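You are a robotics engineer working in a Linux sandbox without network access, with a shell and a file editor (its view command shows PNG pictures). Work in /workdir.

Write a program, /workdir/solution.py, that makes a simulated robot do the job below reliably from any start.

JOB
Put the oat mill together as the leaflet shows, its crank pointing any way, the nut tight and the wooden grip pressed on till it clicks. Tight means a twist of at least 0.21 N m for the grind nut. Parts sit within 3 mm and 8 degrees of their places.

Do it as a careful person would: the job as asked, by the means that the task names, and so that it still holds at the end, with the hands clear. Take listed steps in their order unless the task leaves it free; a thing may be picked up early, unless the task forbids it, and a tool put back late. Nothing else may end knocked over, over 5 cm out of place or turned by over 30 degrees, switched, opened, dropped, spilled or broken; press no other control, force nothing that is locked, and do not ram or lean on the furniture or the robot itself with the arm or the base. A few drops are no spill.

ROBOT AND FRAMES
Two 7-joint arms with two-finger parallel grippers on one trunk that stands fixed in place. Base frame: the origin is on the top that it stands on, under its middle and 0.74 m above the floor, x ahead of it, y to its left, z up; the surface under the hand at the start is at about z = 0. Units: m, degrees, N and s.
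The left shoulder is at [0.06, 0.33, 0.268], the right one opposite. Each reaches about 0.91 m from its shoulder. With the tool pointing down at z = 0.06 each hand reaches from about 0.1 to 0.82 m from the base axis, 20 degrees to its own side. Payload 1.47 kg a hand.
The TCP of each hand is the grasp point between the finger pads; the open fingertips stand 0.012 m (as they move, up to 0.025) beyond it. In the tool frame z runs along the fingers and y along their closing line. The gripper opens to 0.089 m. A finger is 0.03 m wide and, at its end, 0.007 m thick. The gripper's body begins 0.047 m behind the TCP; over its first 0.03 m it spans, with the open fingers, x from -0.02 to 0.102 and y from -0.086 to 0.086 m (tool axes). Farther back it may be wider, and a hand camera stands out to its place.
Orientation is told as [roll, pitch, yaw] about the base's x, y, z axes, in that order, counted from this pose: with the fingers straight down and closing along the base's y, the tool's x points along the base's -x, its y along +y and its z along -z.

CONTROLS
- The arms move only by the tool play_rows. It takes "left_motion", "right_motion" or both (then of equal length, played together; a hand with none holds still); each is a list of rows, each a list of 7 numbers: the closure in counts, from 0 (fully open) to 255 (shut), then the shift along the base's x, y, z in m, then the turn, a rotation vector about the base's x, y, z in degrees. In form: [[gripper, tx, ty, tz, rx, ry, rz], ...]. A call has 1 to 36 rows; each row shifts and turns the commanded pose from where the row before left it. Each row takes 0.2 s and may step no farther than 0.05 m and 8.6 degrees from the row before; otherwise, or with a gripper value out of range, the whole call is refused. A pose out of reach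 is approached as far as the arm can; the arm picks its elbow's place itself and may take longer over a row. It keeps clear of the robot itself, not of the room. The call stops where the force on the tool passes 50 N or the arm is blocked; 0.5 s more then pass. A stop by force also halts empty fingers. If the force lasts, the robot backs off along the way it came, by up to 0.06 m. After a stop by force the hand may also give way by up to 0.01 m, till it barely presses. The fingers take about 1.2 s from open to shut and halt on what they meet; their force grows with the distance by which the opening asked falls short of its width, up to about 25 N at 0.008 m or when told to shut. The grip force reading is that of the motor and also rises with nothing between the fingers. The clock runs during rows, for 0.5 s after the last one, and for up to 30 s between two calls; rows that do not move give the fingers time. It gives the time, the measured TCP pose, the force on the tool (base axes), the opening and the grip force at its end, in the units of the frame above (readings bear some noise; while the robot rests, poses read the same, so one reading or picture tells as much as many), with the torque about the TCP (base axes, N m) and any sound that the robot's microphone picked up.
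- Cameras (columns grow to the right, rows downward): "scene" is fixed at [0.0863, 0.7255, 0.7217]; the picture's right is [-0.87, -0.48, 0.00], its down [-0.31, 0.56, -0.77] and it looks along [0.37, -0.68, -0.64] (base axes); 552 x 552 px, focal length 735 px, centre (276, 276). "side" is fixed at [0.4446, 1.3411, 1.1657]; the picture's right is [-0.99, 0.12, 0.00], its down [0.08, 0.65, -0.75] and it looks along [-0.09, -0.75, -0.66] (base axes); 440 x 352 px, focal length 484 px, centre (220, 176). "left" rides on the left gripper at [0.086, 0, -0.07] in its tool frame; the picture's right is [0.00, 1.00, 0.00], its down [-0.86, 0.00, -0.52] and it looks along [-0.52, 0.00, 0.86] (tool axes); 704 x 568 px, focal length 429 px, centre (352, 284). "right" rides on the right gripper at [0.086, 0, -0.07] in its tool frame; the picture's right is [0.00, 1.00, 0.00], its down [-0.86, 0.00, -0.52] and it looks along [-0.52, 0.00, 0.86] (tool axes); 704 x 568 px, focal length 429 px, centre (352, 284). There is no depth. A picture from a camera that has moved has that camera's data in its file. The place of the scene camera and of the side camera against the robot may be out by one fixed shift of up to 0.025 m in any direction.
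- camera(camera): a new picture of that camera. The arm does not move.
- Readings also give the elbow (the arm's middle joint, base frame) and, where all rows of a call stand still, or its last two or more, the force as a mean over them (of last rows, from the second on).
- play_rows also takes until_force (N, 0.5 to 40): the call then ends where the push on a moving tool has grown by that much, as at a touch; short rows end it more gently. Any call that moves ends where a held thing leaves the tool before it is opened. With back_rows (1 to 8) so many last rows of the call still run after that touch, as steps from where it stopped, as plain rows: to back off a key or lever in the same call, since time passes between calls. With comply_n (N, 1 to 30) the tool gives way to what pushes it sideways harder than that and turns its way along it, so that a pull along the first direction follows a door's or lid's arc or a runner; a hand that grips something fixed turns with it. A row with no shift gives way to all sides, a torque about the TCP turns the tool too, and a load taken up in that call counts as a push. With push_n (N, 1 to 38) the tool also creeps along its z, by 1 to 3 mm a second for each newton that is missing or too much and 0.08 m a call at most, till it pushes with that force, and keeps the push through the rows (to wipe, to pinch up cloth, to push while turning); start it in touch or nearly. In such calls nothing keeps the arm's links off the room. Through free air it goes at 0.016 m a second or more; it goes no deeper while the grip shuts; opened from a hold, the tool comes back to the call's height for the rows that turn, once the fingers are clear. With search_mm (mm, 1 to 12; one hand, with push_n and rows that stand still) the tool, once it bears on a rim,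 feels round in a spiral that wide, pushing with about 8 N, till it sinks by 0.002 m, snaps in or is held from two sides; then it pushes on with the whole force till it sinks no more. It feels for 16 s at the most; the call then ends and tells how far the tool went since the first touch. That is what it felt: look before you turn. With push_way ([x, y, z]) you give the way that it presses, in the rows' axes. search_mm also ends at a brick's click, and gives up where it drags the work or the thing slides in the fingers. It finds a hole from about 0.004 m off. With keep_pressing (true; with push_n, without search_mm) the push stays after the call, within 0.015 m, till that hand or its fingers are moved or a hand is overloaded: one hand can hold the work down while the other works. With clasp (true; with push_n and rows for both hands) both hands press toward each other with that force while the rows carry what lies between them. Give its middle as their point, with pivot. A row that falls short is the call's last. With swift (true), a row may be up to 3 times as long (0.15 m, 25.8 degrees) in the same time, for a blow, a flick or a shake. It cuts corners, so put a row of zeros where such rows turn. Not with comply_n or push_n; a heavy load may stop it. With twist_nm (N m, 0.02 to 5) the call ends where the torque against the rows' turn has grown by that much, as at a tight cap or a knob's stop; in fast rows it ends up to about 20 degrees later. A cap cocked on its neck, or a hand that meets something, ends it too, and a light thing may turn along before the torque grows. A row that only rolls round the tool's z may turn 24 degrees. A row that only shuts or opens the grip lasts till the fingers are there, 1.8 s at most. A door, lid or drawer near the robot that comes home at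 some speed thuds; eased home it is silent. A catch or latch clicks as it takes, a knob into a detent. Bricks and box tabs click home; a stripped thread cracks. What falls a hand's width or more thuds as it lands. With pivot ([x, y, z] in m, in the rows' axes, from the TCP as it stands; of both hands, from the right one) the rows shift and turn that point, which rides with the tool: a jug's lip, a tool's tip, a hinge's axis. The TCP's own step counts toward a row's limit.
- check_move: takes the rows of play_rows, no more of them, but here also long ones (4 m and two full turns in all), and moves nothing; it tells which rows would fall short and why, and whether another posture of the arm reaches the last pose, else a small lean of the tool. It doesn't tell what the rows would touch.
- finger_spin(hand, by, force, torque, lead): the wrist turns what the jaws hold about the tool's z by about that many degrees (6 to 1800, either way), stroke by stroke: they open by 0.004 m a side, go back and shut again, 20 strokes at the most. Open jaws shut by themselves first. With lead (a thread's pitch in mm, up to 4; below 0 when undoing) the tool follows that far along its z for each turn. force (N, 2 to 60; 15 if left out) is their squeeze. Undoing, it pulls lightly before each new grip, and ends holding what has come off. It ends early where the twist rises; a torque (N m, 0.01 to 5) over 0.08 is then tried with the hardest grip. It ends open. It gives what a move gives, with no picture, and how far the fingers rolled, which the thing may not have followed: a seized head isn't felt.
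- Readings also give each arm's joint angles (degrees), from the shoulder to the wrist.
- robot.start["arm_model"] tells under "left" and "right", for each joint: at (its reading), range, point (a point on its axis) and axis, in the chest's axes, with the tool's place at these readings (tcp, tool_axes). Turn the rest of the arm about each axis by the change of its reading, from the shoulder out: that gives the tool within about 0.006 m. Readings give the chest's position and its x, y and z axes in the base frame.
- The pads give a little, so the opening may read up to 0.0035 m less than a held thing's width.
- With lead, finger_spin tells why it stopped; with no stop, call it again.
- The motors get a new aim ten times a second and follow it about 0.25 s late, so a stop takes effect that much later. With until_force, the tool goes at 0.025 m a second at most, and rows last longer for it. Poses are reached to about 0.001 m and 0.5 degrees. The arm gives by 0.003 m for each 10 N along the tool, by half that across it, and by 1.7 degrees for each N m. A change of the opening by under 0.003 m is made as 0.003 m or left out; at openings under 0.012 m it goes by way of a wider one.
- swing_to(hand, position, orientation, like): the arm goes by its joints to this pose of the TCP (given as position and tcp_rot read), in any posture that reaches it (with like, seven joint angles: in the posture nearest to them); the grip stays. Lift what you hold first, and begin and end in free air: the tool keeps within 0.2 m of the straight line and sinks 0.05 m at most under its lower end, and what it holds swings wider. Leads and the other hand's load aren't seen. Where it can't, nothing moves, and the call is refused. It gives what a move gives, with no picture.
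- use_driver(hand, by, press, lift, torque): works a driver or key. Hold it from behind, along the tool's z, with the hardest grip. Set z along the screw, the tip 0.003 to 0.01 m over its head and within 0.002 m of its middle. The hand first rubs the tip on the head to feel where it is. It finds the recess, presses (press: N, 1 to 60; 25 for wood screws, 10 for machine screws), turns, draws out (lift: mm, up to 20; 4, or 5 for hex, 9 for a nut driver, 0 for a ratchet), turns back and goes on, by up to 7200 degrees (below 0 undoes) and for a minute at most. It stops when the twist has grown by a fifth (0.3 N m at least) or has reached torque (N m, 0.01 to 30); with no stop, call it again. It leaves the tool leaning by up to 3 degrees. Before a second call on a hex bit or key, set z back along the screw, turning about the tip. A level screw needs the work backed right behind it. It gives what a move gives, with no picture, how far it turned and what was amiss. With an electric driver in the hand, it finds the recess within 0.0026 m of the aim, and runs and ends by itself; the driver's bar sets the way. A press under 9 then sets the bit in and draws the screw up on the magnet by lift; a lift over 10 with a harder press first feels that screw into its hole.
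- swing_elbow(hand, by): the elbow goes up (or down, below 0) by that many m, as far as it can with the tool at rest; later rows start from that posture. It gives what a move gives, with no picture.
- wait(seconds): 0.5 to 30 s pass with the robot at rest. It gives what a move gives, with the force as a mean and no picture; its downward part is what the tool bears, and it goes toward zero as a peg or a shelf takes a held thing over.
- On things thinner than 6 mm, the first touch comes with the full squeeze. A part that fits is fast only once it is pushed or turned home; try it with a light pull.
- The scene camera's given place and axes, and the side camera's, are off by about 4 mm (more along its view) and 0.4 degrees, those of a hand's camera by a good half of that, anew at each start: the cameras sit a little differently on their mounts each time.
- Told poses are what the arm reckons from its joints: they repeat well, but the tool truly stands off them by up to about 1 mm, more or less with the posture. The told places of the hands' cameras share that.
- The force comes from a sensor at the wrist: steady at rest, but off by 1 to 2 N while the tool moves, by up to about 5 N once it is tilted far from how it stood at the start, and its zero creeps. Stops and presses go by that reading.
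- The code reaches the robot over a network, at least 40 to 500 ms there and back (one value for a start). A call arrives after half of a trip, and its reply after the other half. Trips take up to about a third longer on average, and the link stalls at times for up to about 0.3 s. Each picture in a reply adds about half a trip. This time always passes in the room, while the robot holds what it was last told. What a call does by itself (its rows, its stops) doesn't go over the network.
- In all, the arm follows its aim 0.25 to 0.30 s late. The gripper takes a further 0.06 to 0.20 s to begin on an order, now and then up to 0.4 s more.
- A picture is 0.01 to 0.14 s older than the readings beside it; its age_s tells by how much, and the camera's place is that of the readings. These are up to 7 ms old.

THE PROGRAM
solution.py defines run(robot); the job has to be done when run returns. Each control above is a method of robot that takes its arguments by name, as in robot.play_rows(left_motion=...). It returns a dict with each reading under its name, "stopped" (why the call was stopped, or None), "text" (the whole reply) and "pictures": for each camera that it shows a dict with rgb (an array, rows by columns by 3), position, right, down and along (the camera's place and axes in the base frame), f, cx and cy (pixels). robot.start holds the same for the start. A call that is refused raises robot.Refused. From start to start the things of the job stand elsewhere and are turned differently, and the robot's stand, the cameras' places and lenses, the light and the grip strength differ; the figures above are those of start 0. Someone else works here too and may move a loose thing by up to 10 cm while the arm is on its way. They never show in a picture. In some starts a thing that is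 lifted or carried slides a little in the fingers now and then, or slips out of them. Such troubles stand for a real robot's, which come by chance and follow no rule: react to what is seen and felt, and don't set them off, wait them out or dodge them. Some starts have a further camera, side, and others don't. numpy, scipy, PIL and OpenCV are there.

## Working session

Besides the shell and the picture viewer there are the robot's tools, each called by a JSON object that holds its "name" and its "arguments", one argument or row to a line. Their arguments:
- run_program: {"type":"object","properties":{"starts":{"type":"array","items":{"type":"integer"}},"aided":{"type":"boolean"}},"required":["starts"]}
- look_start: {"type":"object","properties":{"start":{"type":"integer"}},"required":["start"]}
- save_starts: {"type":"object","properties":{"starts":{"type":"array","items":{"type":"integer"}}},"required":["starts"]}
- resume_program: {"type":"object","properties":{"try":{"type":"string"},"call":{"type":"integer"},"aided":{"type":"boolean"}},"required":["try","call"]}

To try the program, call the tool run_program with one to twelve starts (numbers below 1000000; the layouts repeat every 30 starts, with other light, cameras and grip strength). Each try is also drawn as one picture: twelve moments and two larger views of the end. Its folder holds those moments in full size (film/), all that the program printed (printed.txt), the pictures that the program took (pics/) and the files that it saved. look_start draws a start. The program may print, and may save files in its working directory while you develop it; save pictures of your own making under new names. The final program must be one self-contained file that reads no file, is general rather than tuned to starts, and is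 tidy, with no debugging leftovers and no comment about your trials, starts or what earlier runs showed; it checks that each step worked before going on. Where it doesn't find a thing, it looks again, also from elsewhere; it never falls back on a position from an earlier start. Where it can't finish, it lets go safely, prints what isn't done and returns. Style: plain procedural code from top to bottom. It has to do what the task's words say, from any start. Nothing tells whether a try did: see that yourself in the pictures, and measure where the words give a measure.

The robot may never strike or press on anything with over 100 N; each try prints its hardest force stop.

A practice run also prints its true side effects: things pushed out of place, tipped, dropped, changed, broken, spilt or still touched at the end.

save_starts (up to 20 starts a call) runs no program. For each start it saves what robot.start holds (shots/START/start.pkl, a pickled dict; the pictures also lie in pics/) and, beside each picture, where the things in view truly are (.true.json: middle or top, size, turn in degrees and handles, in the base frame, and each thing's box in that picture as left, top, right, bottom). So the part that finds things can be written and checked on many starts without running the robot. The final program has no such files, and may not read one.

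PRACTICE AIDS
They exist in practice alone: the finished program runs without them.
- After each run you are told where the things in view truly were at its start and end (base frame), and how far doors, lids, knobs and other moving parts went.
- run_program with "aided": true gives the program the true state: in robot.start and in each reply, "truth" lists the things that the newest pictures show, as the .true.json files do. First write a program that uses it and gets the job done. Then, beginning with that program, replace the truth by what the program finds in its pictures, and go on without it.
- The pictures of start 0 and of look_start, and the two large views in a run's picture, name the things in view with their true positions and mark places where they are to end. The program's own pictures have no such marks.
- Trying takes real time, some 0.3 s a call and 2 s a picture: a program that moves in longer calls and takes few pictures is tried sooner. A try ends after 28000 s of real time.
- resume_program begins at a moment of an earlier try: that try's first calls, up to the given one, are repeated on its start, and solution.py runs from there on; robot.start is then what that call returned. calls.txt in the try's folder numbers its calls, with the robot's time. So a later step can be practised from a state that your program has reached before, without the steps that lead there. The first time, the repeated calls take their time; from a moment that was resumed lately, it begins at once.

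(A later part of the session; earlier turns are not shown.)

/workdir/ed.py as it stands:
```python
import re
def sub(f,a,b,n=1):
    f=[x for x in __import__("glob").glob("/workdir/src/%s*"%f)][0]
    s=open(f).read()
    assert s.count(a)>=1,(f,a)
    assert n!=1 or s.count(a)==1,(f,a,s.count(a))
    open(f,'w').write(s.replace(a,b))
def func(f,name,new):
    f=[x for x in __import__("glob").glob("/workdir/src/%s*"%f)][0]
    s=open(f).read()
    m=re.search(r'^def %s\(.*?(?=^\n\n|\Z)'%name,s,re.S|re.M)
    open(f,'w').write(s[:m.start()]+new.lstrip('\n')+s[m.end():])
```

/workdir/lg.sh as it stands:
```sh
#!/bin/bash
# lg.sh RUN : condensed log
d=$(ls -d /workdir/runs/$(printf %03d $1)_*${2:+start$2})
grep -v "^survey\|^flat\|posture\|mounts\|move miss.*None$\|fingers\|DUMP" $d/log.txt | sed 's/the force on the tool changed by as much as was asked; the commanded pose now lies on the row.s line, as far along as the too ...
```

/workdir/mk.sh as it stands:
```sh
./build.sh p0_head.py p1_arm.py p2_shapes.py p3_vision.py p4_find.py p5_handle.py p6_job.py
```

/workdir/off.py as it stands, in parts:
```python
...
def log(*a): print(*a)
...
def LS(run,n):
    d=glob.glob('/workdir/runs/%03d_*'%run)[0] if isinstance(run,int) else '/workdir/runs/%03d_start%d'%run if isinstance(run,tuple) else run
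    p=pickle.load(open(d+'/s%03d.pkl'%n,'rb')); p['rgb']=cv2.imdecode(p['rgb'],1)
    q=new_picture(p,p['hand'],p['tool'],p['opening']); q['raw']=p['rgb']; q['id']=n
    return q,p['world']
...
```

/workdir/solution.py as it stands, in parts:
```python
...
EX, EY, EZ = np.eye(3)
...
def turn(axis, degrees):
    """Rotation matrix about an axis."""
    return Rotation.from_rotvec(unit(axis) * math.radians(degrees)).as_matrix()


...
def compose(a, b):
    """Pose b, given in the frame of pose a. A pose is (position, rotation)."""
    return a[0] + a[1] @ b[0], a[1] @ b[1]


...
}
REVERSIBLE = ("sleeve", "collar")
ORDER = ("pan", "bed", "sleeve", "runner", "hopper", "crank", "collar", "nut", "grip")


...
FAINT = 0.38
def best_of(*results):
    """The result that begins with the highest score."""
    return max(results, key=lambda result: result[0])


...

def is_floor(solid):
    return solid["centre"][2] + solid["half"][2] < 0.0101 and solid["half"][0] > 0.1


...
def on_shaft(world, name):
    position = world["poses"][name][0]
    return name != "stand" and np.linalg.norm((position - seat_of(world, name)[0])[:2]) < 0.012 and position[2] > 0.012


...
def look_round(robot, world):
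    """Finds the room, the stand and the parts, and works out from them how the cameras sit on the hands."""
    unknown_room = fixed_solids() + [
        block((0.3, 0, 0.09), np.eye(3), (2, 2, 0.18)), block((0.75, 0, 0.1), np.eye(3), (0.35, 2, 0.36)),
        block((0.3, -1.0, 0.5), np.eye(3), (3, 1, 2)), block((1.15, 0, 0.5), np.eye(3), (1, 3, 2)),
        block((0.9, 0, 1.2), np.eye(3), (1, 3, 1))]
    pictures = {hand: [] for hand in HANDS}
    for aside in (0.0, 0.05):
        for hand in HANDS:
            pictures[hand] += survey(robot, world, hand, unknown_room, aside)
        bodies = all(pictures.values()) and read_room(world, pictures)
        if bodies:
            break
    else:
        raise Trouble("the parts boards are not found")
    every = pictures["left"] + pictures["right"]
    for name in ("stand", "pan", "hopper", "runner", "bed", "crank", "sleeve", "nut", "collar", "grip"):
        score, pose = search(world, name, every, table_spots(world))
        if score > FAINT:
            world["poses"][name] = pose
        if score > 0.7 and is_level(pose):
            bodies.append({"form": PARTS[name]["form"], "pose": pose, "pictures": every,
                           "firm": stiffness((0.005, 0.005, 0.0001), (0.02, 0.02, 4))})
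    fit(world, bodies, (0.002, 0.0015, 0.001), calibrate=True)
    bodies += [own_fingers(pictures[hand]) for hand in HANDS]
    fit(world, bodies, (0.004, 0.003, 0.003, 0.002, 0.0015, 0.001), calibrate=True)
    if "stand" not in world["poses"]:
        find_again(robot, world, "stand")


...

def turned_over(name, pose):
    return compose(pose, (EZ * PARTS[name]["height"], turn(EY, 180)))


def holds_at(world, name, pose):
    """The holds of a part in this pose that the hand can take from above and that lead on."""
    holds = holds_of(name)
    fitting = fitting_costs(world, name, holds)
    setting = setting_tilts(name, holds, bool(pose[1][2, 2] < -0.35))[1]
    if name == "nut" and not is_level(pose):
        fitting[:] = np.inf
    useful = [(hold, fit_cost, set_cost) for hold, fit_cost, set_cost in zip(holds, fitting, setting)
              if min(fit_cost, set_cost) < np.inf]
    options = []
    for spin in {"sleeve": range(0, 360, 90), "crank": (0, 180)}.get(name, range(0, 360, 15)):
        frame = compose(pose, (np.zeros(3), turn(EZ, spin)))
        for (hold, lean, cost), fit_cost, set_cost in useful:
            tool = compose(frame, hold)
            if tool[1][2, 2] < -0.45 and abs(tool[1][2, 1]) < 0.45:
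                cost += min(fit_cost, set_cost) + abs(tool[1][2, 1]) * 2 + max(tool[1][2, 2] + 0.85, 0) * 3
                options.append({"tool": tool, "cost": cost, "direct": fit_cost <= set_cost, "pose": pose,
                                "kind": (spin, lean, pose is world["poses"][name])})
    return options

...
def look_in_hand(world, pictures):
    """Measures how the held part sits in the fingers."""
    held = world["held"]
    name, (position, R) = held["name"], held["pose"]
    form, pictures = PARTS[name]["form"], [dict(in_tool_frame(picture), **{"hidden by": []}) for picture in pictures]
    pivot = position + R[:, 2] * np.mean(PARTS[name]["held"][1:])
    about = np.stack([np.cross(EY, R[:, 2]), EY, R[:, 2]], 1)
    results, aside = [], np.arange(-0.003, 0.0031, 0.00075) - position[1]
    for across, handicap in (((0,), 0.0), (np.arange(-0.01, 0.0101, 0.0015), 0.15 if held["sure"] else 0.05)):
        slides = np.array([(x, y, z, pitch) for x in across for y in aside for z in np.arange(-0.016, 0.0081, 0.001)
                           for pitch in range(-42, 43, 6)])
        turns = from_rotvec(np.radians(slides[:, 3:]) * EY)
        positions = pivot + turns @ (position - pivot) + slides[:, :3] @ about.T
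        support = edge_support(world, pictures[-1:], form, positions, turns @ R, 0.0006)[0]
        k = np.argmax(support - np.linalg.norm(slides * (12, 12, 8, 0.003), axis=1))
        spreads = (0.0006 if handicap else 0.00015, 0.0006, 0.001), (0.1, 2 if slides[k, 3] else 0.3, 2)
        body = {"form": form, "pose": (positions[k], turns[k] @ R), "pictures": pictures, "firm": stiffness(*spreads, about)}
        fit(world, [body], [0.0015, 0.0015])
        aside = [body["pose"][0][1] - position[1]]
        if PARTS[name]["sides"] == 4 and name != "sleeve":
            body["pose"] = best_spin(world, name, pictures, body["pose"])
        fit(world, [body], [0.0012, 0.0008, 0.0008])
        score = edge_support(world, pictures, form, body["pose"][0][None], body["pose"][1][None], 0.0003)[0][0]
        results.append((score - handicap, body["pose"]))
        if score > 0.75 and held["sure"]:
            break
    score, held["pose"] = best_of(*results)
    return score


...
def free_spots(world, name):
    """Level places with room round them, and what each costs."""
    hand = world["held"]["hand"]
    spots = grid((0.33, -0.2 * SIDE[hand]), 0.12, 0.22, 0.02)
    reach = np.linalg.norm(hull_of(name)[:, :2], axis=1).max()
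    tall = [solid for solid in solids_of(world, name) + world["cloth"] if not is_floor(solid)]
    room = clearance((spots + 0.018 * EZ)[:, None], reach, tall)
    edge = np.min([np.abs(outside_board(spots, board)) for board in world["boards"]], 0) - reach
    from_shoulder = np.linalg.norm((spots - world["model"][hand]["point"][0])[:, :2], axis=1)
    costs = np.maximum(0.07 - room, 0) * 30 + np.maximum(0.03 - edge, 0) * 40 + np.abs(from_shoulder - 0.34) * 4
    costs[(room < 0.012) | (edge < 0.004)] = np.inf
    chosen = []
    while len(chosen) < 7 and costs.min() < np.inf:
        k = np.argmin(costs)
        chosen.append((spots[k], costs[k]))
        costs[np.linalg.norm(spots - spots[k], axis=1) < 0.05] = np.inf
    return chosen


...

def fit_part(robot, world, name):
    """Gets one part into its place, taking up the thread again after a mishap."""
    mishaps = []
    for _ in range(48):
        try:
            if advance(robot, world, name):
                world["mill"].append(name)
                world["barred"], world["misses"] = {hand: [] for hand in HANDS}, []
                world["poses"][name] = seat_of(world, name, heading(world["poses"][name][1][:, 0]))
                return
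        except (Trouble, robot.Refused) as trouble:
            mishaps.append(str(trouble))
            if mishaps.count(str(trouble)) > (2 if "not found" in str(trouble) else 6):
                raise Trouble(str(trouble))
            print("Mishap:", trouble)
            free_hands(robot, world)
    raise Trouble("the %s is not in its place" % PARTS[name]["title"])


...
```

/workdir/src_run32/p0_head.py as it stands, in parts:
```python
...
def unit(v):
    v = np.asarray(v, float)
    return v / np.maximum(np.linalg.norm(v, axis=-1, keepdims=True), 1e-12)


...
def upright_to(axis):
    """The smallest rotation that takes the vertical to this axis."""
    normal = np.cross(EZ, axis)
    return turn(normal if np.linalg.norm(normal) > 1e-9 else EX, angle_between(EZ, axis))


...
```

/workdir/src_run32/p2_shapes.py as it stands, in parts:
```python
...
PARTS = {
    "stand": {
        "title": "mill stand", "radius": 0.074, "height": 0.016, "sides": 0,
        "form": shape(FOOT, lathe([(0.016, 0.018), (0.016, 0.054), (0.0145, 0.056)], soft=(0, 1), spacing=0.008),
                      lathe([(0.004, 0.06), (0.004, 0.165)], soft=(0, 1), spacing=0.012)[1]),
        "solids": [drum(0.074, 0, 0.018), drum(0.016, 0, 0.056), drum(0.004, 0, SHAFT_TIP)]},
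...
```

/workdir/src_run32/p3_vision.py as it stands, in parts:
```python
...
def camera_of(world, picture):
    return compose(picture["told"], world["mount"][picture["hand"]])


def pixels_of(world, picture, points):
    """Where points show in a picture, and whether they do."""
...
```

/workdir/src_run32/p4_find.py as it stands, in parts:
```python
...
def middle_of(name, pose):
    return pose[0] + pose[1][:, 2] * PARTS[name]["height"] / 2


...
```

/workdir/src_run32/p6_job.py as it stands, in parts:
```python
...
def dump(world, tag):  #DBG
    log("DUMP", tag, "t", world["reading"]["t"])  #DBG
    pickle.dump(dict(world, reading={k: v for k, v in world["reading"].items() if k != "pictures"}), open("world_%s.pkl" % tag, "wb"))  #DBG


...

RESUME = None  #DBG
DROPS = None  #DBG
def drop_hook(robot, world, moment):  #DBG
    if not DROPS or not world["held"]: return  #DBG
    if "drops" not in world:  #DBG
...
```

```bash
cd /workdir && cat pic.py; cat off.py; for r in 031_start24 031_start25 031_start23 031_start13; do echo == $r; grep -n -E "picture|look at (bed|runner)|find again (bed|runner)" runs/$r/log.txt | awk '/picture/{p=$3} /tilt [0-9]+\/1[5-9][0-9]/{printf "%s ", p}'; echo; done; grep -n -B3 -A12 "DROP runner" runs/031_start13/log.txt | cut -c1-160
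```

```text
# pic.py RUN n n n : montage of saved pictures
import sys,glob,pickle,cv2,numpy as np
d=[x for x in glob.glob("/workdir/runs/%03d_*"%int(sys.argv[1].split(":")[0])) if ":" not in sys.argv[1] or x.endswith("start"+sys.argv[1].split(":")[1])][0]
ims=[]
for n in sys.argv[2:]:
    im=cv2.imdecode(pickle.load(open(d+'/s%03d.pkl'%int(n),'rb'))['rgb'],1)[:,:,::-1].copy()
    cv2.putText(im,n,(5,20),0,0.7,(0,0,255),2); ims.append(im)
c=2 if len(ims)<5 else 3
while len(ims)%c and len(ims)>1: ims.append(ims[0]*0)
im=np.vstack([np.hstack(ims[i:i+c]) for i in range(0,len(ims),c)])
if c==3: im=cv2.resize(im,None,fx=.67,fy=.67,interpolation=cv2.INTER_AREA)
cv2.imwrite('/workdir/v/a.png',im)
import sys,glob,pickle
import os
FILES=[f for f in ('p0_head.py','p1_arm.py','p2_shapes.py','p3_vision.py','p4_find.py','p5_handle.py','p6_job.py') if os.path.exists('/workdir/src/'+f)]
src=''.join(open('/workdir/src/'+f).read() for f in FILES)
open('/tmp/all_src.py','w').write(src)
exec(compile(src,'/tmp/all_src.py','exec'))
from mont import mont
def log(*a): print(*a)
np.set_printoptions(precision=4,suppress=True,linewidth=200)
def LP(f):
    p=pickle.load(open(f,'rb')); q=new_picture(p,p['hand'],p['tool'],p['opening']); q['truth']=p['truth']; q['raw']=p['rgb']; q['name']=f; return q
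def draw(world,pic,form,pose,im=None,M=None,col=(255,0,0)):
    s=project_shape(world,pic,form,pose[0][None],pose[1][None])
    M=np.array([[1,0,0],[0,1,0.]]) if M is None else M
    for p,ww,nn in zip(s['pixels'][0],s['weights'][0],s['normals'][0]):
        if ww>0.05:
            q=M@[*p,1];t=np.array([nn[1],-nn[0]])*1.5*max(1,M[0,0]**.5)
            cv2.line(im,tuple(((q-t)*16).astype(int).tolist()),tuple(((q+t)*16).astype(int).tolist()),col,1,cv2.LINE_AA,4)
def overlay(world,pic,form,pose,half=None,size=400,others=()):
    s=project_shape(world,pic,form,pose[0][None],pose[1][None])
    px=s['pixels'][0][s['all'][0]>0]
    lo,hi=px.min(0),px.max(0);c=(lo+hi)/2;half=half or max(hi-lo)/2*1.25+8
    k=size/(2*half)
    M=np.array([[k,0,-k*(c[0]-half)],[0,k,-k*(c[1]-half)]])
    im=cv2.warpAffine(pic['raw'][:,:,::-1],M,(size,size),flags=cv2.INTER_CUBIC)
    draw(world,pic,form,pose,im,M)
    for f,p in others: draw(world,pic,f,p,im,M,(0,200,0))
    return im
SURVEYS=['runs/006_start12','runs/006_start23','runs/007_start20']+sorted(glob.glob('runs/008_*'))
def truth_of(pics):
    T={}
    for p in pics:
        for t in p['truth'] or []: T[t['name']+(str(len(t['size'])and t['foot_top_z'][1]>0.02) if 'board' in t['name'] else '')]=t
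    return T
def LS(run,n):
    d=glob.glob('/workdir/runs/%03d_*'%run)[0] if isinstance(run,int) else '/workdir/runs/%03d_start%d'%run if isinstance(run,tuple) else run
    p=pickle.load(open(d+'/s%03d.pkl'%n,'rb')); p['rgb']=cv2.imdecode(p['rgb'],1)
    q=new_picture(p,p['hand'],p['tool'],p['opening']); q['raw']=p['rgb']; q['id']=n
    return q,p['world']
def UP(w):
    w.setdefault("off table", [block((0.3, np.mean([b[0][1] for b in w["boards"]]) + 1.02, 0), np.eye(3), (3, 1, 1)), block((-0.55, 0, 0), np.eye(3), (1, 3, 1))]); w.setdefault("misses",[]); w["clutter"]=clutter_of(w["leaflet"])
    w["room"] = fixed_solids() + [s for s in w["room"] if not (s["round"] or s["centre"][2] < -0.4 or s["centre"][0] < -0.1)]
    return w
== 031_start24
24 25 26 30 
== 031_start25
18 19 20 21 22 26 
== 031_start23
36 
== 031_start13

209-  lifted 0.056 [ 0.1 -0.3 -1.1]
210-  fitting room 0.0045 lean 39.8
211-  posture left 0.66 0.0 [ 93.  12. -16. 112. -40.  68. 116.] path 3
212:DROP runner 2 [ 0.3015 -0.1177  0.1845]
213-    fingers 0.068 60 0.0684
214-    fingers 0 255 0.0
215-MISHAP the beige runner stone is not in the fingers
216-    fingers 0.074 42 0.074
217-DUMP mishap2 t 320.5
218-    fingers 0.0887 0 0.0888
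219-  posture left 0.29 0.0 [ 77. -46. -22. 100. -38. 133. 119.] path 1
220-  posture right 0.36 0.0 [  8. -40.   3. 138.  20.  80. -83.] path 1
221-  picture 36 right t 332.0 cpu 76 22:25:06
222-  posture right 0.17 0.0 [  1. -46.   3. 144.   5.  64.  -7.] path 1
223-  picture 37 right t 334.9 cpu 76 22:25:09
224-  posture right 0.19 0.0 [  2. -45.   8. 140. -12.  85.  89.] path 1
```

```bash
cd /workdir && python3 pic.py 31:24 24 25 26 30
```

```text
(no output)
```

View /workdir/v/a.png

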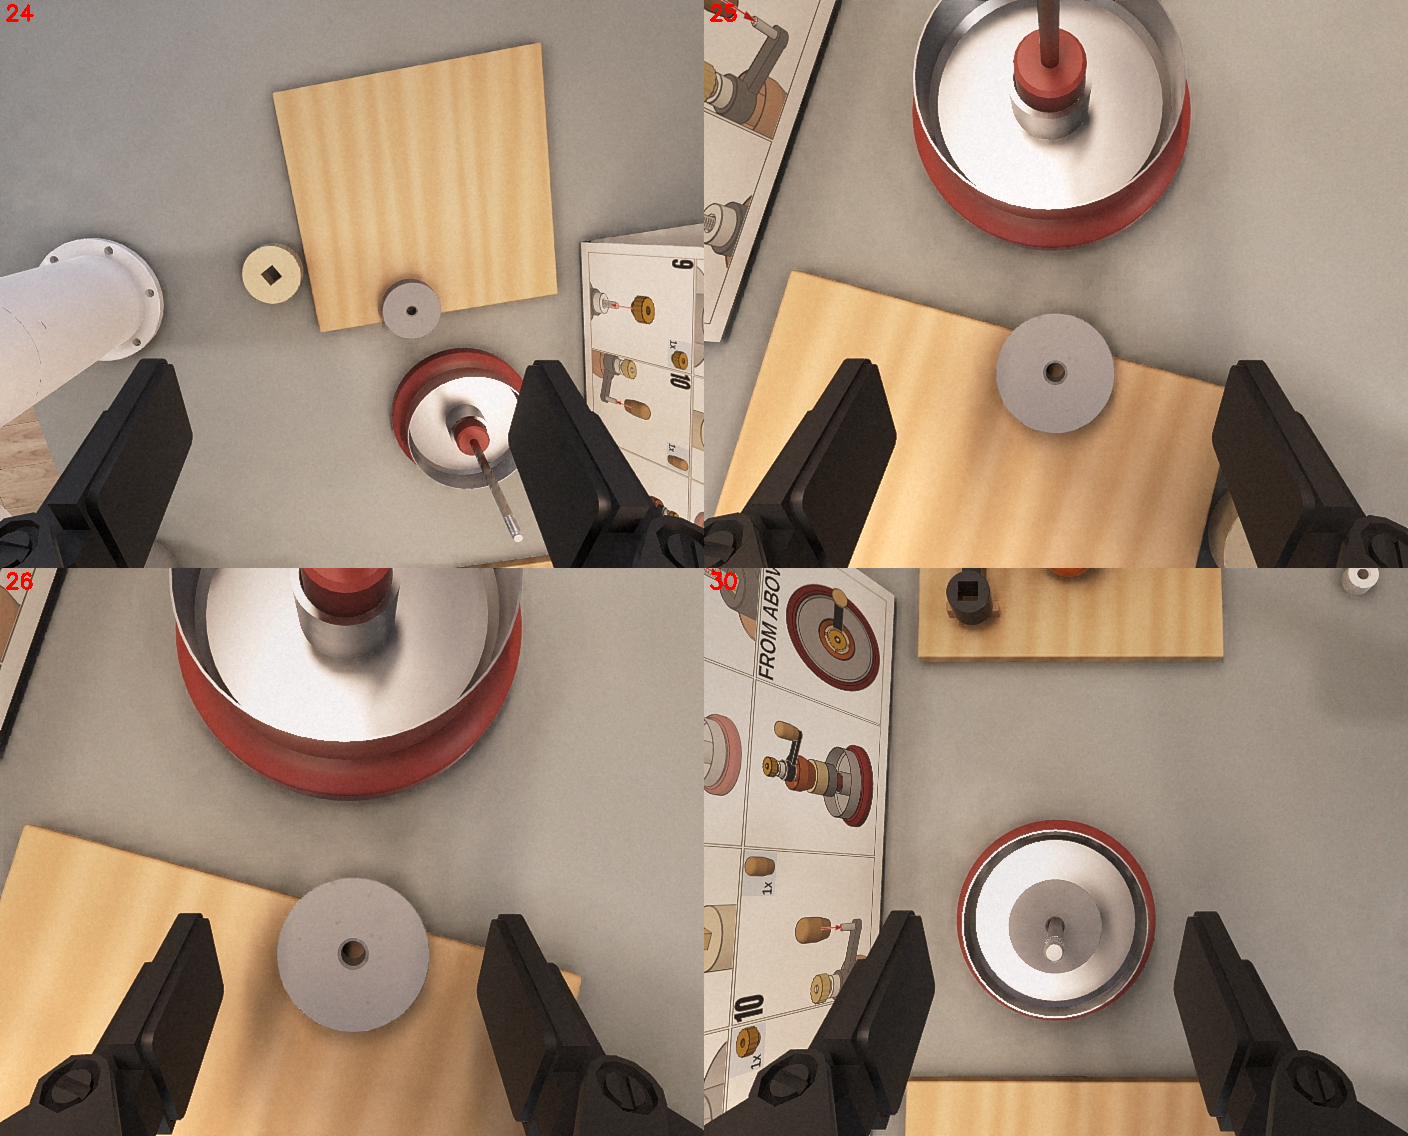

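```bash
cd /workdir && cat > t_groove.py <<'EOF'
exec(open('off.py').read())
import re
def grooves(world, picture, name, pose):
    eye = camera_of(world, picture)[0]
    facing = pose[1][:, 2] @ unit(eye - middle_of(name, pose))
    a, r = np.meshgrid(np.arange(192) * np.pi / 96, np.arange(0.015, 0.0251, 0.001))
    face = np.stack([r * np.cos(a), r * np.sin(a), 0 * a + PARTS[name]["height"] * (facing > 0)], -1)
    pixels, shown, _, local = pixels_of(world, picture, face @ pose[1].T + pose[0])
    light = cv2.remap(picture["features"][..., 0], pixels.astype(np.float32), None, cv2.INTER_LINEAR)
    power = (np.abs(np.fft.rfft(light)) ** 2).mean(0)
    return power, facing, shown.mean(), local[...,2].mean(), light
rows=[]
for d in sorted(glob.glob('runs/029_*')+glob.glob('runs/030_*')+glob.glob('runs/031_*')):
    n=None
    for l in open(d+'/log.txt'):
        m=re.match(r'\s+picture (\d+)',l)
        if m: n=int(m.group(1))
        m=re.match(r'\s+look at (bed|runner) ([\d.]+) \[(.*?)\] \[(.*?)\].*?(tilt \d+/(\d+))?$',l.strip('\n'))
        if m and float(m.group(2))>0.6 and m.group(6):
            pic,w=LS(d,n); name=m.group(1)
            pose=(np.array(m.group(3).split(),float)/1000, upright_to(unit(np.array(m.group(4).split(),float))))
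            if pose[0][2]>0.05: continue
            p,f,s,dist,light=grooves(w,pic,name,pose)
            rows.append((name,int(m.group(6)),d[5:],n,f,s,dist,p))
pickle.dump(rows,open('/tmp/groove.pkl','wb'))
P=np.mean([np.sqrt(r[-1]) for r in rows if r[0]=='bed' and r[1]<90],0); print(P[:50].round())
for key in (('bed',0),('bed',1),('runner',0),('runner',1)):
    v=[]
    for r in rows:
        if (r[0],int(r[1]>90))==key:
            p=r[-1]; v.append((round(float(np.sqrt(p[[12,24]].sum()/p[[10,11,13,14,22,23,25,26]].sum()*4)),1),round(float(np.sqrt(p[[12,24]].sum())/96),2),r[2],r[3],round(float(r[4]),2),round(float(r[5]),2),round(float(r[6]),2)))
    v.sort(); print(key,len(v),v[:3],v[-3:])
EOF
python3 t_groove.py
```

```text
[98569.   466.   203.    95.    93.    45.    35.    31.    71.    24.    40.    50.   496.    50.    35.    23.    70.    20.    15.    16.    46.    16.    26.    79.   435.    79.    34.    19.
    59.    19.    13.    15.    37.    17.    30.    92.   355.    88.    34.    20.    49.    18.    12.    14.    29.    16.    31.    88.   267.    83.]
('bed', 0) 69 [(2.6, 4.46, '030_start7', 14, 0.53, 1.0, 0.14), (3.1, 5.31, '030_start7', 13, 0.71, 1.0, 0.16), (3.6, 6.28, '031_start16', 13, 0.72, 1.0, 0.18)] [(16.1, 7.62, '030_start19', 16, 0.99, 1.0, 0.16), (16.7, 7.53, '031_start29', 21, 0.99, 1.0, 0.2), (16.9, 7.39, '030_start7', 17, 0.98, 1.0, 0.16)]
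('bed', 1) 6 [(1.0, 0.22, '031_start25', 19, 0.76, 1.0, 0.17), (1.0, 0.23, '031_start24', 25, 0.99, 1.0, 0.2), (1.1, 0.21, '031_start25', 20, 0.95, 1.0, 0.17)] [(1.1, 0.23, '031_start25', 22, 0.99, 1.0, 0.15), (1.2, 0.27, '031_start24', 26, 0.99, 1.0, 0.16), (1.3, 0.23, '031_start25', 21, 1.0, 1.0, 0.2)]
('runner', 0) 97 [(0.6, 0.19, '031_start13', 34, 1.0, 1.0, 0.15), (0.7, 0.08, '031_start25', 34, 0.99, 1.0, 0.15), (0.7, 0.11, '029_start21', 29, 0.99, 1.0, 0.2)] [(1.3, 0.17, '031_start20', 55, 0.99, 1.0, 0.2), (1.3, 0.18, '030_start11', 25, 0.99, 1.0, 0.2), (1.3, 0.28, '029_start9', 28, 1.0, 1.0, 0.15)]
('runner', 1) 0 [] []
```

```bash
cd /workdir && python3 - <<'EOF'
from ed import *
sub('p2','''REVERSIBLE = ("sleeve", "collar")
''','''REVERSIBLE = ("sleeve", "collar")
GROOVED_FACE = {"bed": 1, "runner": -1}
''')
sub('p5','''def turned_over(name, pose):
    return compose(pose, (EZ * PARTS[name]["height"], turn(EY, 180)))


''','')
sub('p4','''def is_floor(solid):''','''def turned_over(name, pose):
    return compose(pose, (EZ * PARTS[name]["height"], turn(EY, 180)))


def right_way_round(world, name, pictures, pose):
    """A stone's pose, turned over if the pictures show its twelve grooves to be on the other face."""
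    a, r = np.meshgrid(np.arange(192) * np.pi / 96, np.arange(0.015, 0.0251, 0.001))
    votes = 0.0
    for picture in pictures if name in GROOVED_FACE else []:
        facing = pose[1][:, 2] @ unit(camera_of(world, picture)[0] - middle_of(name, pose))
        face = np.stack([r * np.cos(a), r * np.sin(a), 0 * a + PARTS[name]["height"] * (facing > 0)], -1)
        pixels, shown, _, _ = pixels_of(world, picture, face @ pose[1].T + pose[0])
        if abs(facing) > 0.3 and shown.all():
            light = cv2.remap(picture["features"][..., 0], pixels.astype(np.float32), None, cv2.INTER_LINEAR)
            power = (np.abs(np.fft.rfft(light) / 96) ** 2).mean(0)
            grooved = power[[12, 24]].mean() > 0.3 + 3 * power[[10, 11, 13, 14, 22, 23, 25, 26]].mean()
            votes += facing * GROOVED_FACE[name] * (1 if grooved else -1)
            log("    grooves", name, picture.get("id"), round(facing, 2), power[[12, 24]].mean().round(2), power[[10, 11, 13, 14, 22, 23, 25, 26]].mean().round(2), grooved)  #DBG
    if name in FAKE: votes = -votes  #DBG
    return turned_over(name, pose) if votes < 0 else pose


def is_floor(solid):''')
sub('p5','''    if score > FAINT:
        world["poses"][name] = pose
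    return score
''','''    if score > FAINT:
        world["poses"][name] = pose
        if not on_shaft(world, name):
            world["poses"][name] = right_way_round(world, name, pictures, pose)
    return score
''')
sub('p5','''    score, held["pose"] = best_of(*results)
''','''    score, pose = best_of(*results)
    held["pose"] = right_way_round(world, name, pictures, pose) if score > FAINT else pose
''')
sub('p6','''    hand = world["held"]["hand"]
    for _ in range(4):
        square''','''    hand = world["held"]["hand"]
    FAKE.discard(name)  #DBG
    for _ in range(4):
        square''')
sub('p6','''RESUME = None  #DBG
''','''RESUME = None  #DBG
FAKE = set()  #DBG
LAST = None  #DBG
''')
sub('p6','''            fit_part(robot, world, name)
        print''','''            fit_part(robot, world, name)
            if name == LAST: return  #DBG
        print''')
EOF
grep -n "look_in_hand" src/*.py | cut -c1-140; ./mk.sh && printf '\nFAKE = {"bed", "runner"}\nLAST = "runner"\n' >> solution.py && tail -4 solution.py
```

```text
src/p5_handle.py:570:def look_in_hand(world, pictures):
src/p5_handle.py:667:    look_in_hand(world, [take_picture(robot, world, hand)])
src/p6_job.py:74:        look_in_hand(world, pictures)
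        set_fingers(robot, world, hand, width_of(name) + 0.012); set_fingers(robot, world, hand, 0)  #DBG

FAKE = {"bed", "runner"}
LAST = "runner"
```

{"name": "run_program", "arguments": {
  "starts": [0,2,4,6],
  "aided": true
}}

```text
start 0: the program ran to its end; ended at 1508 s after 685 calls; force stops 0; side effects: none; picture: runs/033_start0/film.png
truly, at the start (base frame, m): mill stand middle [0.413, -0.018, 0.085], turned -164.0 degrees; flour pan middle [0.452, 0.319, 0.023], turned -166.0 degrees; grey bed stone middle [0.312, 0.207, 0.019], turned -100.0 degrees; square drive sleeve middle [0.468, -0.345, 0.044], turned -90.0 degrees; beige runner stone middle [0.244, 0.258, 0.016], turned -24.0 degrees; copper hopper middle [0.404, -0.252, 0.026], turned 166.0 degrees; black crank middle [0.468, -0.224, 0.033], turned -90.0 degrees; white collar middle [0.31, -0.204, 0.015], turned 120.0 degrees; grind nut middle [0.264, -0.322, 0.011], turned 150.0 degrees; wooden grip middle [0.494, -0.117, 0.013], turned 76.0 degrees; parts board middle [0.393, 0.263, 0.005], turned -100.0 degrees; oat mill leaflet middle [0.643, 0.0, 0.133], turned -90.0 degrees; parts board middle [0.393, -0.275, 0.013], turned -90.0 degrees; teal washcloth middle [0.355, -0.48, 0.023], its own corners [[0.35, -0.489, 0.003], [0.463, -0.502, 0.005], [0.404, -0.533, 0.036], [0.226, -0.507, 0.003]], 26% lying open
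truly, at the end (base frame, m): mill stand middle [0.413, -0.018, 0.085], turned -164.0 degrees; flour pan middle [0.413, -0.018, 0.031], turned 145.0 degrees; grey bed stone middle [0.413, -0.018, 0.065], turned 43.0 degrees; square drive sleeve middle [0.414, -0.018, 0.108], turned -61.0 degrees; beige runner stone middle [0.414, -0.017, 0.085], turned 29.0 degrees; copper hopper middle [0.404, -0.252, 0.026], turned 166.0 degrees; black crank middle [0.468, -0.224, 0.033], turned -90.0 degrees; white collar middle [0.31, -0.204, 0.015], turned 120.0 degrees; grind nut middle [0.264, -0.322, 0.011], turned 150.0 degrees; wooden grip middle [0.494, -0.117, 0.013], turned 76.0 degrees; oat mill leaflet middle [0.643, 0.0, 0.133], turned -90.0 degrees; parts board middle [0.393, -0.275, 0.013], turned -90.0 degrees; parts board middle [0.393, 0.263, 0.005], turned -100.0 degrees
Mishap: the grey bed stone can't be put on with this hold
Mishap: the grey bed stone is not in the fingers
Mishap: the beige runner stone is not where it seemed to be
Mishap: the beige runner stone is not where it seemed to be
Mishap: the fingers can't get round the beige runner stone
Mishap: the beige runner stone can't be lined up
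Mishap: the beige runner stone is not in the fingers

start 2: the program ran to its end; ended at 916 s after 399 calls; force stops 0; side effects: none; picture: runs/033_start2/film.png
truly, at the start (base frame, m): mill stand middle [0.352, -0.061, 0.085], turned -49.0 degrees; flour pan middle [0.483, 0.261, 0.023], turned -117.0 degrees; grey bed stone middle [0.234, 0.123, 0.009], turned 103.0 degrees; square drive sleeve middle [0.457, -0.453, 0.044], turned -93.0 degrees; beige runner stone middle [0.28, 0.233, 0.02], turned -17.0 degrees; copper hopper middle [0.392, -0.337, 0.026], turned -111.0 degrees; black crank middle [0.463, -0.332, 0.033], turned -93.0 degrees; white collar middle [0.311, -0.376, 0.015], turned -93.0 degrees; grind nut middle [0.272, -0.34, 0.018], turned 82.0 degrees; wooden grip middle [0.305, -0.43, 0.023], turned 26.0 degrees; parts board middle [0.386, -0.38, 0.013], turned -93.0 degrees; oat mill leaflet middle [0.643, -0.1, 0.133], turned -90.0 degrees; parts board middle [0.406, 0.191, 0.005], turned -89.0 degrees; teal washcloth middle [0.355, -0.58, 0.023], its own corners [[0.35, -0.589, 0.003], [0.463, -0.602, 0.005], [0.404, -0.633, 0.036], [0.226, -0.607, 0.003]], 26% lying open
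truly, at the end (base frame, m): mill stand middle [0.352, -0.061, 0.085], turned -49.0 degrees; flour pan middle [0.352, -0.061, 0.031], turned -163.0 degrees; grey bed stone middle [0.408, 0.244, 0.038], turned 179.0 degrees; square drive sleeve middle [0.457, -0.453, 0.044], turned -93.0 degrees; beige runner stone middle [0.28, 0.233, 0.02], turned -17.0 degrees; copper hopper middle [0.392, -0.337, 0.026], turned -111.0 degrees; black crank middle [0.463, -0.332, 0.033], turned -93.0 degrees; white collar middle [0.311, -0.376, 0.015], turned -93.0 degrees; grind nut middle [0.272, -0.34, 0.018], turned 82.0 degrees; wooden grip middle [0.305, -0.43, 0.023], turned 26.0 degrees
Mishap: the grey bed stone is not where it seemed to be
Mishap: the grey bed stone is not where it seemed to be
Mishap: the grey bed stone is not where it seemed to be
Mishap: the grey bed stone is not where it seemed to be
Mishap: the grey bed stone is not where it seemed to be
Mishap: the grey bed stone is not where it seemed to be
Stopped, as the grey bed stone is not where it seemed to be. Not done: grey bed stone, square drive sleeve, beige runner stone, copper hopper, black crank, white collar, grind nut, wooden grip.

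start 4: the program ran to its end; ended at 712 s after 323 calls; force stops 0; side effects: none; picture: runs/033_start4/film.png
truly, at the start (base frame, m): mill stand middle [0.25, -0.053, 0.085], turned -165.0 degrees; flour pan middle [0.455, 0.273, 0.023], turned 52.0 degrees; grey bed stone middle [0.271, 0.168, 0.019], turned -170.0 degrees; square drive sleeve middle [0.418, -0.395, 0.044], turned -90.0 degrees; beige runner stone middle [0.185, 0.149, 0.011], turned 95.0 degrees; copper hopper middle [0.278, -0.24, 0.026], turned 108.0 degrees; black crank middle [0.418, -0.274, 0.033], turned -90.0 degrees; wooden grip middle [0.482, -0.225, 0.016], turned -15.0 degrees; oat mill leaflet middle [0.593, -0.05, 0.133], turned -90.0 degrees; parts board middle [0.343, -0.325, 0.013], turned -90.0 degrees; parts board middle [0.352, 0.225, 0.005], turned -94.0 degrees; teal washcloth middle [0.305, -0.53, 0.023], its own corners [[0.3, -0.539, 0.003], [0.413, -0.552, 0.005], [0.354, -0.583, 0.036], [0.176, -0.557, 0.003]], 26% lying open
truly, at the end (base frame, m): mill stand middle [0.25, -0.053, 0.085], turned -165.0 degrees; flour pan middle [0.249, -0.053, 0.031], turned -144.0 degrees; grey bed stone middle [0.37, 0.185, 0.038], turned -1.0 degrees; square drive sleeve middle [0.418, -0.395, 0.044], turned -90.0 degrees; beige runner stone middle [0.185, 0.149, 0.011], turned 95.0 degrees; copper hopper middle [0.278, -0.24, 0.026], turned 108.0 degrees; black crank middle [0.418, -0.274, 0.033], turned -90.0 degrees; white collar middle [0.21, -0.24, 0.005], turned 107.0 degrees; grind nut middle [0.187, -0.292, 0.008], turned 21.0 degrees; wooden grip middle [0.482, -0.225, 0.016], turned -15.0 degrees
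Mishap: the grey bed stone is not where it seemed to be
Mishap: the grey bed stone is not where it seemed to be
Mishap: the grey bed stone is not where it seemed to be
Mishap: the grey bed stone is not where it seemed to be
Mishap: the grey bed stone is not where it seemed to be
Mishap: the grey bed stone is not where it seemed to be
Stopped, as the grey bed stone is not where it seemed to be. Not done: grey bed stone, square drive sleeve, beige runner stone, copper hopper, black crank, white collar, grind nut, wooden grip.

start 6: the program ran to its end; ended at 977 s after 504 calls; force stops 0; side effects: none; picture: runs/033_start6/film.png
truly, at the start (base frame, m): mill stand middle [0.35, -0.059, 0.085], turned -88.0 degrees; flour pan middle [0.337, 0.344, 0.023], turned 96.0 degrees; grey bed stone middle [0.209, 0.146, 0.015], turned 157.0 degrees; square drive sleeve middle [0.418, -0.395, 0.044], turned -90.0 degrees; beige runner stone middle [0.186, 0.23, 0.011], turned 91.0 degrees; copper hopper middle [0.285, -0.236, 0.026], turned -47.0 degrees; black crank middle [0.418, -0.274, 0.033], turned -90.0 degrees; white collar middle [0.238, -0.353, 0.015], turned -136.0 degrees; grind nut middle [0.211, -0.286, 0.009], turned -126.0 degrees; wooden grip middle [0.292, -0.372, 0.023], turned -21.0 degrees; oat mill leaflet middle [0.589, -0.074, 0.133], turned -93.0 degrees; parts board middle [0.335, 0.242, 0.005], turned -83.0 degrees; parts board middle [0.343, -0.325, 0.013], turned -90.0 degrees; teal washcloth middle [0.305, -0.53, 0.023], its own corners [[0.3, -0.539, 0.003], [0.413, -0.552, 0.005], [0.354, -0.583, 0.036], [0.176, -0.557, 0.003]], 26% lying open
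truly, at the end (base frame, m): mill stand middle [0.35, -0.059, 0.085], turned -88.0 degrees; flour pan middle [0.35, -0.059, 0.031], turned 5.0 degrees; grey bed stone middle [0.35, -0.059, 0.065], turned 63.0 degrees; square drive sleeve middle [0.35, -0.059, 0.108], turned -30.0 degrees; beige runner stone middle [0.35, -0.059, 0.085], turned -120.0 degrees; copper hopper middle [0.285, -0.236, 0.026], turned -47.0 degrees; black crank middle [0.418, -0.274, 0.033], turned -90.0 degrees; white collar middle [0.238, -0.353, 0.015], turned -136.0 degrees; grind nut middle [0.211, -0.286, 0.009], turned -126.0 degrees; wooden grip middle [0.296, -0.369, 0.023], turned 46.0 degrees; oat mill leaflet middle [0.589, -0.074, 0.133], turned -93.0 degrees; parts board middle [0.343, -0.325, 0.013], turned -90.0 degrees; parts board middle [0.335, 0.242, 0.005], turned -83.0 degrees
Mishap: the grey bed stone can't be put on with this hold
Mishap: the fingers can't get round the beige runner stone
```

```bash
cd /workdir && W=150 ./lg.sh 33 2 | sed -n '/===== bed/,$p' | grep -v "lower\|move miss\|closed\|lifted" | sed 's/ cpu.*//' | head -60
```

```text
===== bed t 104.2
 grasp bed left (210, 30, True) direct True 2.41 of 428 total 3.08 [ 66. -24. 7. 164. -34. 53. 126.] 0.0887
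 picture 13 left t 112.5
 look at bed 0.97 [233.9 123.3 0. ] [ 0. -0. 1.] -0.0 moved 1.1 ERR [-0.1 0.3 0. ] tilt 0/0
 grooves bed 13 0.99 15.22 0.09 True
 picture 14 left t 117.8
 look at bed 0.94 [234. 123.5 18. ] [-0. 0. -1.] 180.0 moved 0.3 ERR [ 0. 0.5 -0. ] tilt 179/0
 grooves bed 14 -0.88 16.14 0.42 True
 picture 15 left t 123.8
 look at bed 0.92 [233.7 123.4 17.8] [-0. -0. -1.] 180.0 moved 0.4 ERR [-0.3 0.4 -0.2] tilt 179/0
 grooves bed 14 -0.88 17.24 0.19 True
 grooves bed 15 -0.88 13.25 0.16 True
 grasp bed left (330, 140, True) direct False 12.22 of 188 total 13.47 [ 81. -18. -2. 161. -45. 62. -41.] 0.0887
 picture 16 left t 128.6
 look at bed 0.91 [233.7 123.2 17.8] [ 0. 0. -1.] 180.0 moved 0.2 ERR [-0.3 0.2 -0.2] tilt 179/0
 grooves bed 14 -0.88 16.04 0.43 True
 grooves bed 15 -0.88 13.67 0.07 True
 grooves bed 16 -0.68 15.84 0.84 True
 picture 17 left t 132.4
 look at bed 0.91 [233.7 123. 17.8] [ 0. 0. -1.] 180.0 moved 0.2 ERR [-0.3 0. -0.2] tilt 179/0
 grooves bed 14 -0.88 14.86 0.74 True
 grooves bed 15 -0.88 13.46 0.12 True
 grooves bed 16 -0.68 15.99 0.82 True
 grooves bed 17 -0.46 11.4 1.2 True
 picture 18 left t 139.0
 at grasp None 0.92 0.5 [-0.3 1. 0.4]
 picture 19 left t 145.1
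 in hand 0.0 0.81 [-0.1405 0.2705 -0.5398] [ 0.0284 0.0935 -0.0101]
 in hand 0.05 0.81 [-0.4742 0.2863 -0.491 ] [ 0.0265 0.0501 -0.0146]
 set down bed lean 140 tilt -100.0 83
 picture 20 left t 159.4
 on shaft [(0.0, 56.0), (0.0, 56.0)]
 look at bed 0.96 [406.7 253.6 38.1] [-0.01 -1. 0. ] -90.1 moved 6.4 ERR [-1.4 0.6 0.1] tilt 89/90
 picture 21 left t 168.6
 look at bed 0.94 [407. 253.7 37.9] [-0.01 -1. 0. ] -85.2 moved 0.4 ERR [-1. 0.7 -0.1] tilt 89/90
 grooves bed 21 -0.46 10.21 0.53 True
 picture 22 left t 174.6
 look at bed 0.82 [407.1 253.8 37.9] [-0.01 -1. -0. ] 89.4 moved 0.1 ERR [-0.9 0.8 -0.1] tilt 90/90
 grooves bed 21 -0.47 10.29 0.5 True
 grooves bed 22 0.47 0.02 0.02 False
 on shaft [(0.0, 56.0), (0.0, 56.0)]
 look at bed 0.3 [407.4 234.7 32.6] [-0.03 0.8 0.6 ] 89.8 moved 2.8 ERR [-0.8 -2. -0.1] tilt 53/90
MISHAP the grey bed stone is not where it seemed to be
 picture 23 left t 180.8
 picture 24 left t 183.6
 picture 25 left t 186.6
 mill [(1.02, array([-0.4, -1.2, 0. ])), (0.28, array([ 0.3, 17.7, -0. ]))]
 on shaft [(0.0, 56.0), (0.0, 56.0)]
find again bed left 0.53 (array([0.398, 0.236, 0.038]), array([ 0.04, 1. , -0. ])) ERR [-10. 0.9 0. ] tilt 90/90
 picture 26 right t 197.9
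 picture 27 right t 200.7
 picture 28 right t 203.8
 mill [(0.9, array([-0.7, 1.1, -0. ])), (0.8, array([-0.7, 1.2, -0. ]))]
 on shaft [(0.17, 56.1), (0.18, 57.6)]
find again bed right 0.53 (array([0.398, 0.236, 0.038]), array([ 0.04, 1. , -0. ])) ERR [-10. 0.9 0. ] tilt 90/90
 picture 29 left t 216.0
 picture 30 left t 219.9
 picture 31 left t 222.9
 mill [(0.96, array([ 0.9, -0.5, -0. ])), (0.87, array([ 2.7, 0.5, -0. ]))]
 on shaft [(0.09, 56.0), (0.09, 73.0)]
```

```bash
cd /workdir && python3 pic.py 33:2 19 20 21 22 23 24
```

```text
(no output)
```

View /workdir/v/a.png

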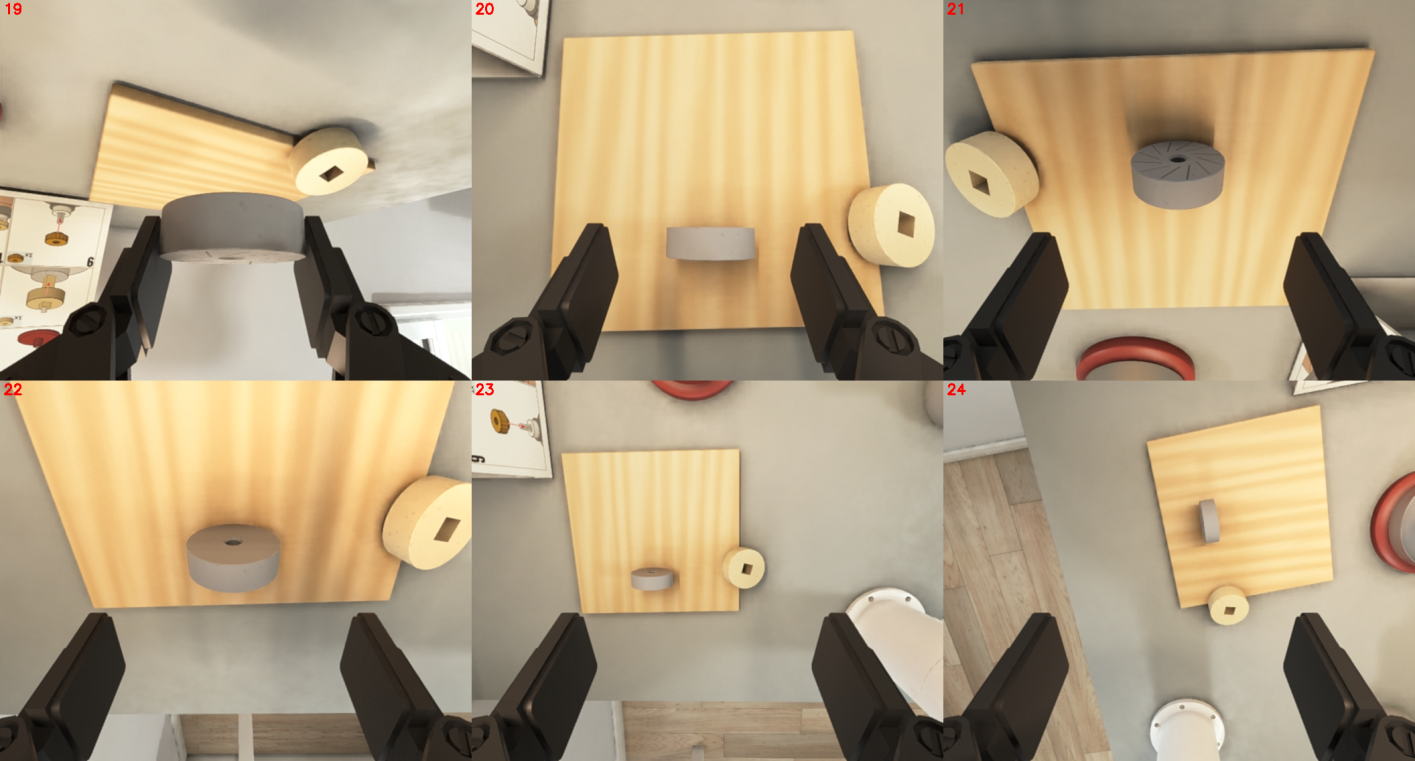

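```bash
cd /workdir && for s in 0 6; do echo == $s; W=140 ./lg.sh 33 $s | sed -n '/===== bed/,$p' | grep -E "MISHAP|set down|grasp (bed|runner)|=====|push|find again" | sed 's/ cpu.*//; s/total.*//; s/(array.*ERR/ERR/' | head -44; done; grep -h "grooves runner" runs/033_start6/log.txt | awk '{print $3,$4,$5,$6,$7}' | sort -n | uniq -w3 | tr '\n' ';'
```

```text
== 0
===== bed t 115.8
 grasp bed left (225, 35, True) direct True 2.36 of 446 
 grasp bed left (135, 140, True) direct False 12.35 of 206 
 set down bed lean 140 tilt -100.0 76
 grasp bed right (180, 40, True) direct True 2.45 of 30 
 grasp bed right (180, 40, True) direct True 2.47 of 30 
MISHAP the grey bed stone can't be put on with this hold
 set down bed lean -137 tilt 100.0 77
 grasp bed right (0, 60, True) direct False 7.88 of 27 
find again bed right 0.83 ERR [1.4 0.6 0.7] tilt 0/0
 grasp bed right (135, 30, True) direct True 2.24 of 373 
===== sleeve t 413.1
===== runner t 473.9
 grasp runner left (165, 140, True) direct False 11.26 of 149 
 grasp runner left (0, 130, True) direct False 11.5 of 150 
 grasp runner left (330, 130, True) direct False 11.51 of 150 
 grasp runner left (15, 140, True) direct False 11.86 of 150 
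 grasp runner right (0, 150, True) direct False 11.9 of 149 
 grasp runner left (45, 130, True) direct False 12.01 of 148 
 grasp runner right (165, -120, True) direct False 11.74 of 150 
 set down runner lean -120 tilt 90.0 76
 grasp runner right (0, 40, True) direct True 3.12 of 33 
 grasp runner left (330, 40, True) direct True 2.79 of 44 
 grasp runner right (195, 40, True) direct True 2.47 of 33 
 grasp runner left (315, 40, True) direct True 3.59 of 44 
MISHAP the beige runner stone is not where it seemed to be
find again runner right 0.82 ERR [ 0.5 1.2 -0.3] tilt 89/90
 grasp runner right (0, 40, True) direct True 3.16 of 44 
MISHAP the beige runner stone is not where it seemed to be
find again runner left 0.36 ERR [202.7 218.3 9.9] tilt 89/90
find again runner right 0.82 ERR [0.6 0.7 0.1] tilt 89/90
 grasp runner left (330, 60, True) direct False 7.64 of 44 
 grasp runner right (0, 60, True) direct False 7.98 of 44 
 push runner [ 0.1806 -0.0263 0.0267] [ 0.2105 -0.0343 0.0267] [ 0.3304 -0.0885 -0.9397] 1.2225806451613155
 grasp runner right (210, 40, True) direct True 2.8 of 44 
 grasp runner right (315, 40, True) direct True 2.64 of 41 
 grasp runner right (120, -30, True) direct True 4.11 of 39 
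 grasp runner right (150, -30, True) direct True 3.67 of 41 
MISHAP the beige runner stone can't be lined up
 set down runner lean -38 tilt 18.0 78
 grasp runner right (240, 30, True) direct True 1.8 of 420 
find again runner right 0.86 ERR [ 0.7 1. -0. ] tilt 0/0
 grasp runner right (210, 30, True) direct True 1.8 of 420 
== 6
===== bed t 104.7
 grasp bed left (0, 130, True) direct False 11.47 of 185 
 set down bed lean 129 tilt -90.0 77
 grasp bed left (15, 40, True) direct True 3.11 of 33 
MISHAP the grey bed stone can't be put on with this hold
 set down bed lean -135 tilt 100.0 72
 grasp bed left (180, -30, True) direct True 3.38 of 30 
===== sleeve t 289.9
===== runner t 349.0
 grasp runner left (0, 30, True) direct True 1.8 of 181 
 grasp runner left (195, 140, True) direct False 12.37 of 71 
 grasp runner left (165, 140, True) direct False 12.37 of 68 
 set down runner lean 140 tilt -100.0 75
 grasp runner left (270, 40, True) direct True 2.88 of 33 
 grasp runner left (240, 40, True) direct True 3.1 of 33 
 grasp runner left (270, 40, True) direct True 2.92 of 33 
 grasp runner right (90, -30, True) direct True 3.82 of 33 
 grasp runner left (60, -30, True) direct True 3.94 of 33 
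 grasp runner left (240, 40, True) direct True 3.07 of 33 
 grasp runner right (255, 50, True) direct False 7.12 of 33 
 push runner [0.1749 0.0013 0.0268] [0.2233 0.0293 0.0268] [ 0. 0. -1.] 1.3142857142857398
 grasp runner left (195, 40, True) direct True 3.45 of 40 
 grasp runner left (15, -30, True) direct True 3.43 of 40 
 grasp runner left (345, 40, True) direct True 2.54 of 42 
 grasp runner left (165, 40, True) direct True 4.05 of 40 
 grasp runner left (195, 40, True) direct True 3.53 of 40 
 grasp runner right (345, 40, True) direct True 2.52 of 42 
 grasp runner right (0, -30, True) direct True 3.7 of 40 
43 0.99 0.01 0.01 False;44 -0.97 0.01 0.01 False;45 -0.87 0.01 0.01 False;46 -0.68 0.01 0.01 False;47 -0.46 0.01 0.01 False;49 -1.0 0.0 0.01 False;50 -0.87 0.01 0.01 False;51 -0.68 0.01 0.01 False;52 -0.46 0.01 0.01 False;56 -0.48 0.03 0.04 False;57 -0.49 0.02 0.02 False;59 0.97 0.03 0.08 False;60 -0.49 0.03 0.03 False;61 -0.5 0.02 0.02 False;63 0.96 0.02 0.03 False;64 -0.48 0.01 0.05 False;65 -0.5 0.01 0.02 False;67 0.96 0.06 0.06 False;68 -0.49 0.03 0.03 False;69 -0.49 0.02 0.02 False;72 -0.49 0.02 0.03 False;73 -0.49 0.02 0.02 False;76 -0.49 0.02 0.04 False;77 -0.5 0.02 0.02 False;79 0.96 0.02 0.03 False;80 -0.49 0.03 0.04 False;81 -0.5 0.02 0.02 False;82 0.81 0.02 0.03 False;83 -0.48 0.03 0.04 False;84 0.49 0.02 0.01 False;85 -0.48 0.03 0.03 False;86 0.42 0.03 0.02 False;87 -0.48 0.02 0.03 False;88 -0.49 0.02 0.01 False;90 0.96 0.03 0.03 False;91 -0.49 0.03 0.03 False;92 -0.49 0.02 0.02 False;95 -0.48 0.03 0.03 False;96 0.49 0.03 0.03 False;98 0.97 0.02 0.04 False;99 -0.49 0.02 0.02 False;100 0.49 0.02 0.02 False;102 0.96 0.03 0.03 False;103 -0.48 0.02 0.03 False;104 -0.49 0.02 0.02 False;106 0.95 0.03 0.03 False;107 -0.49 0.02 0.04 False;108 0.49 0.06 0.05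 False;110 0.97 0.02 0.04 False;111 -0.49 0.03 0.02 False;112 0.49 0.02 0.02 False;
```

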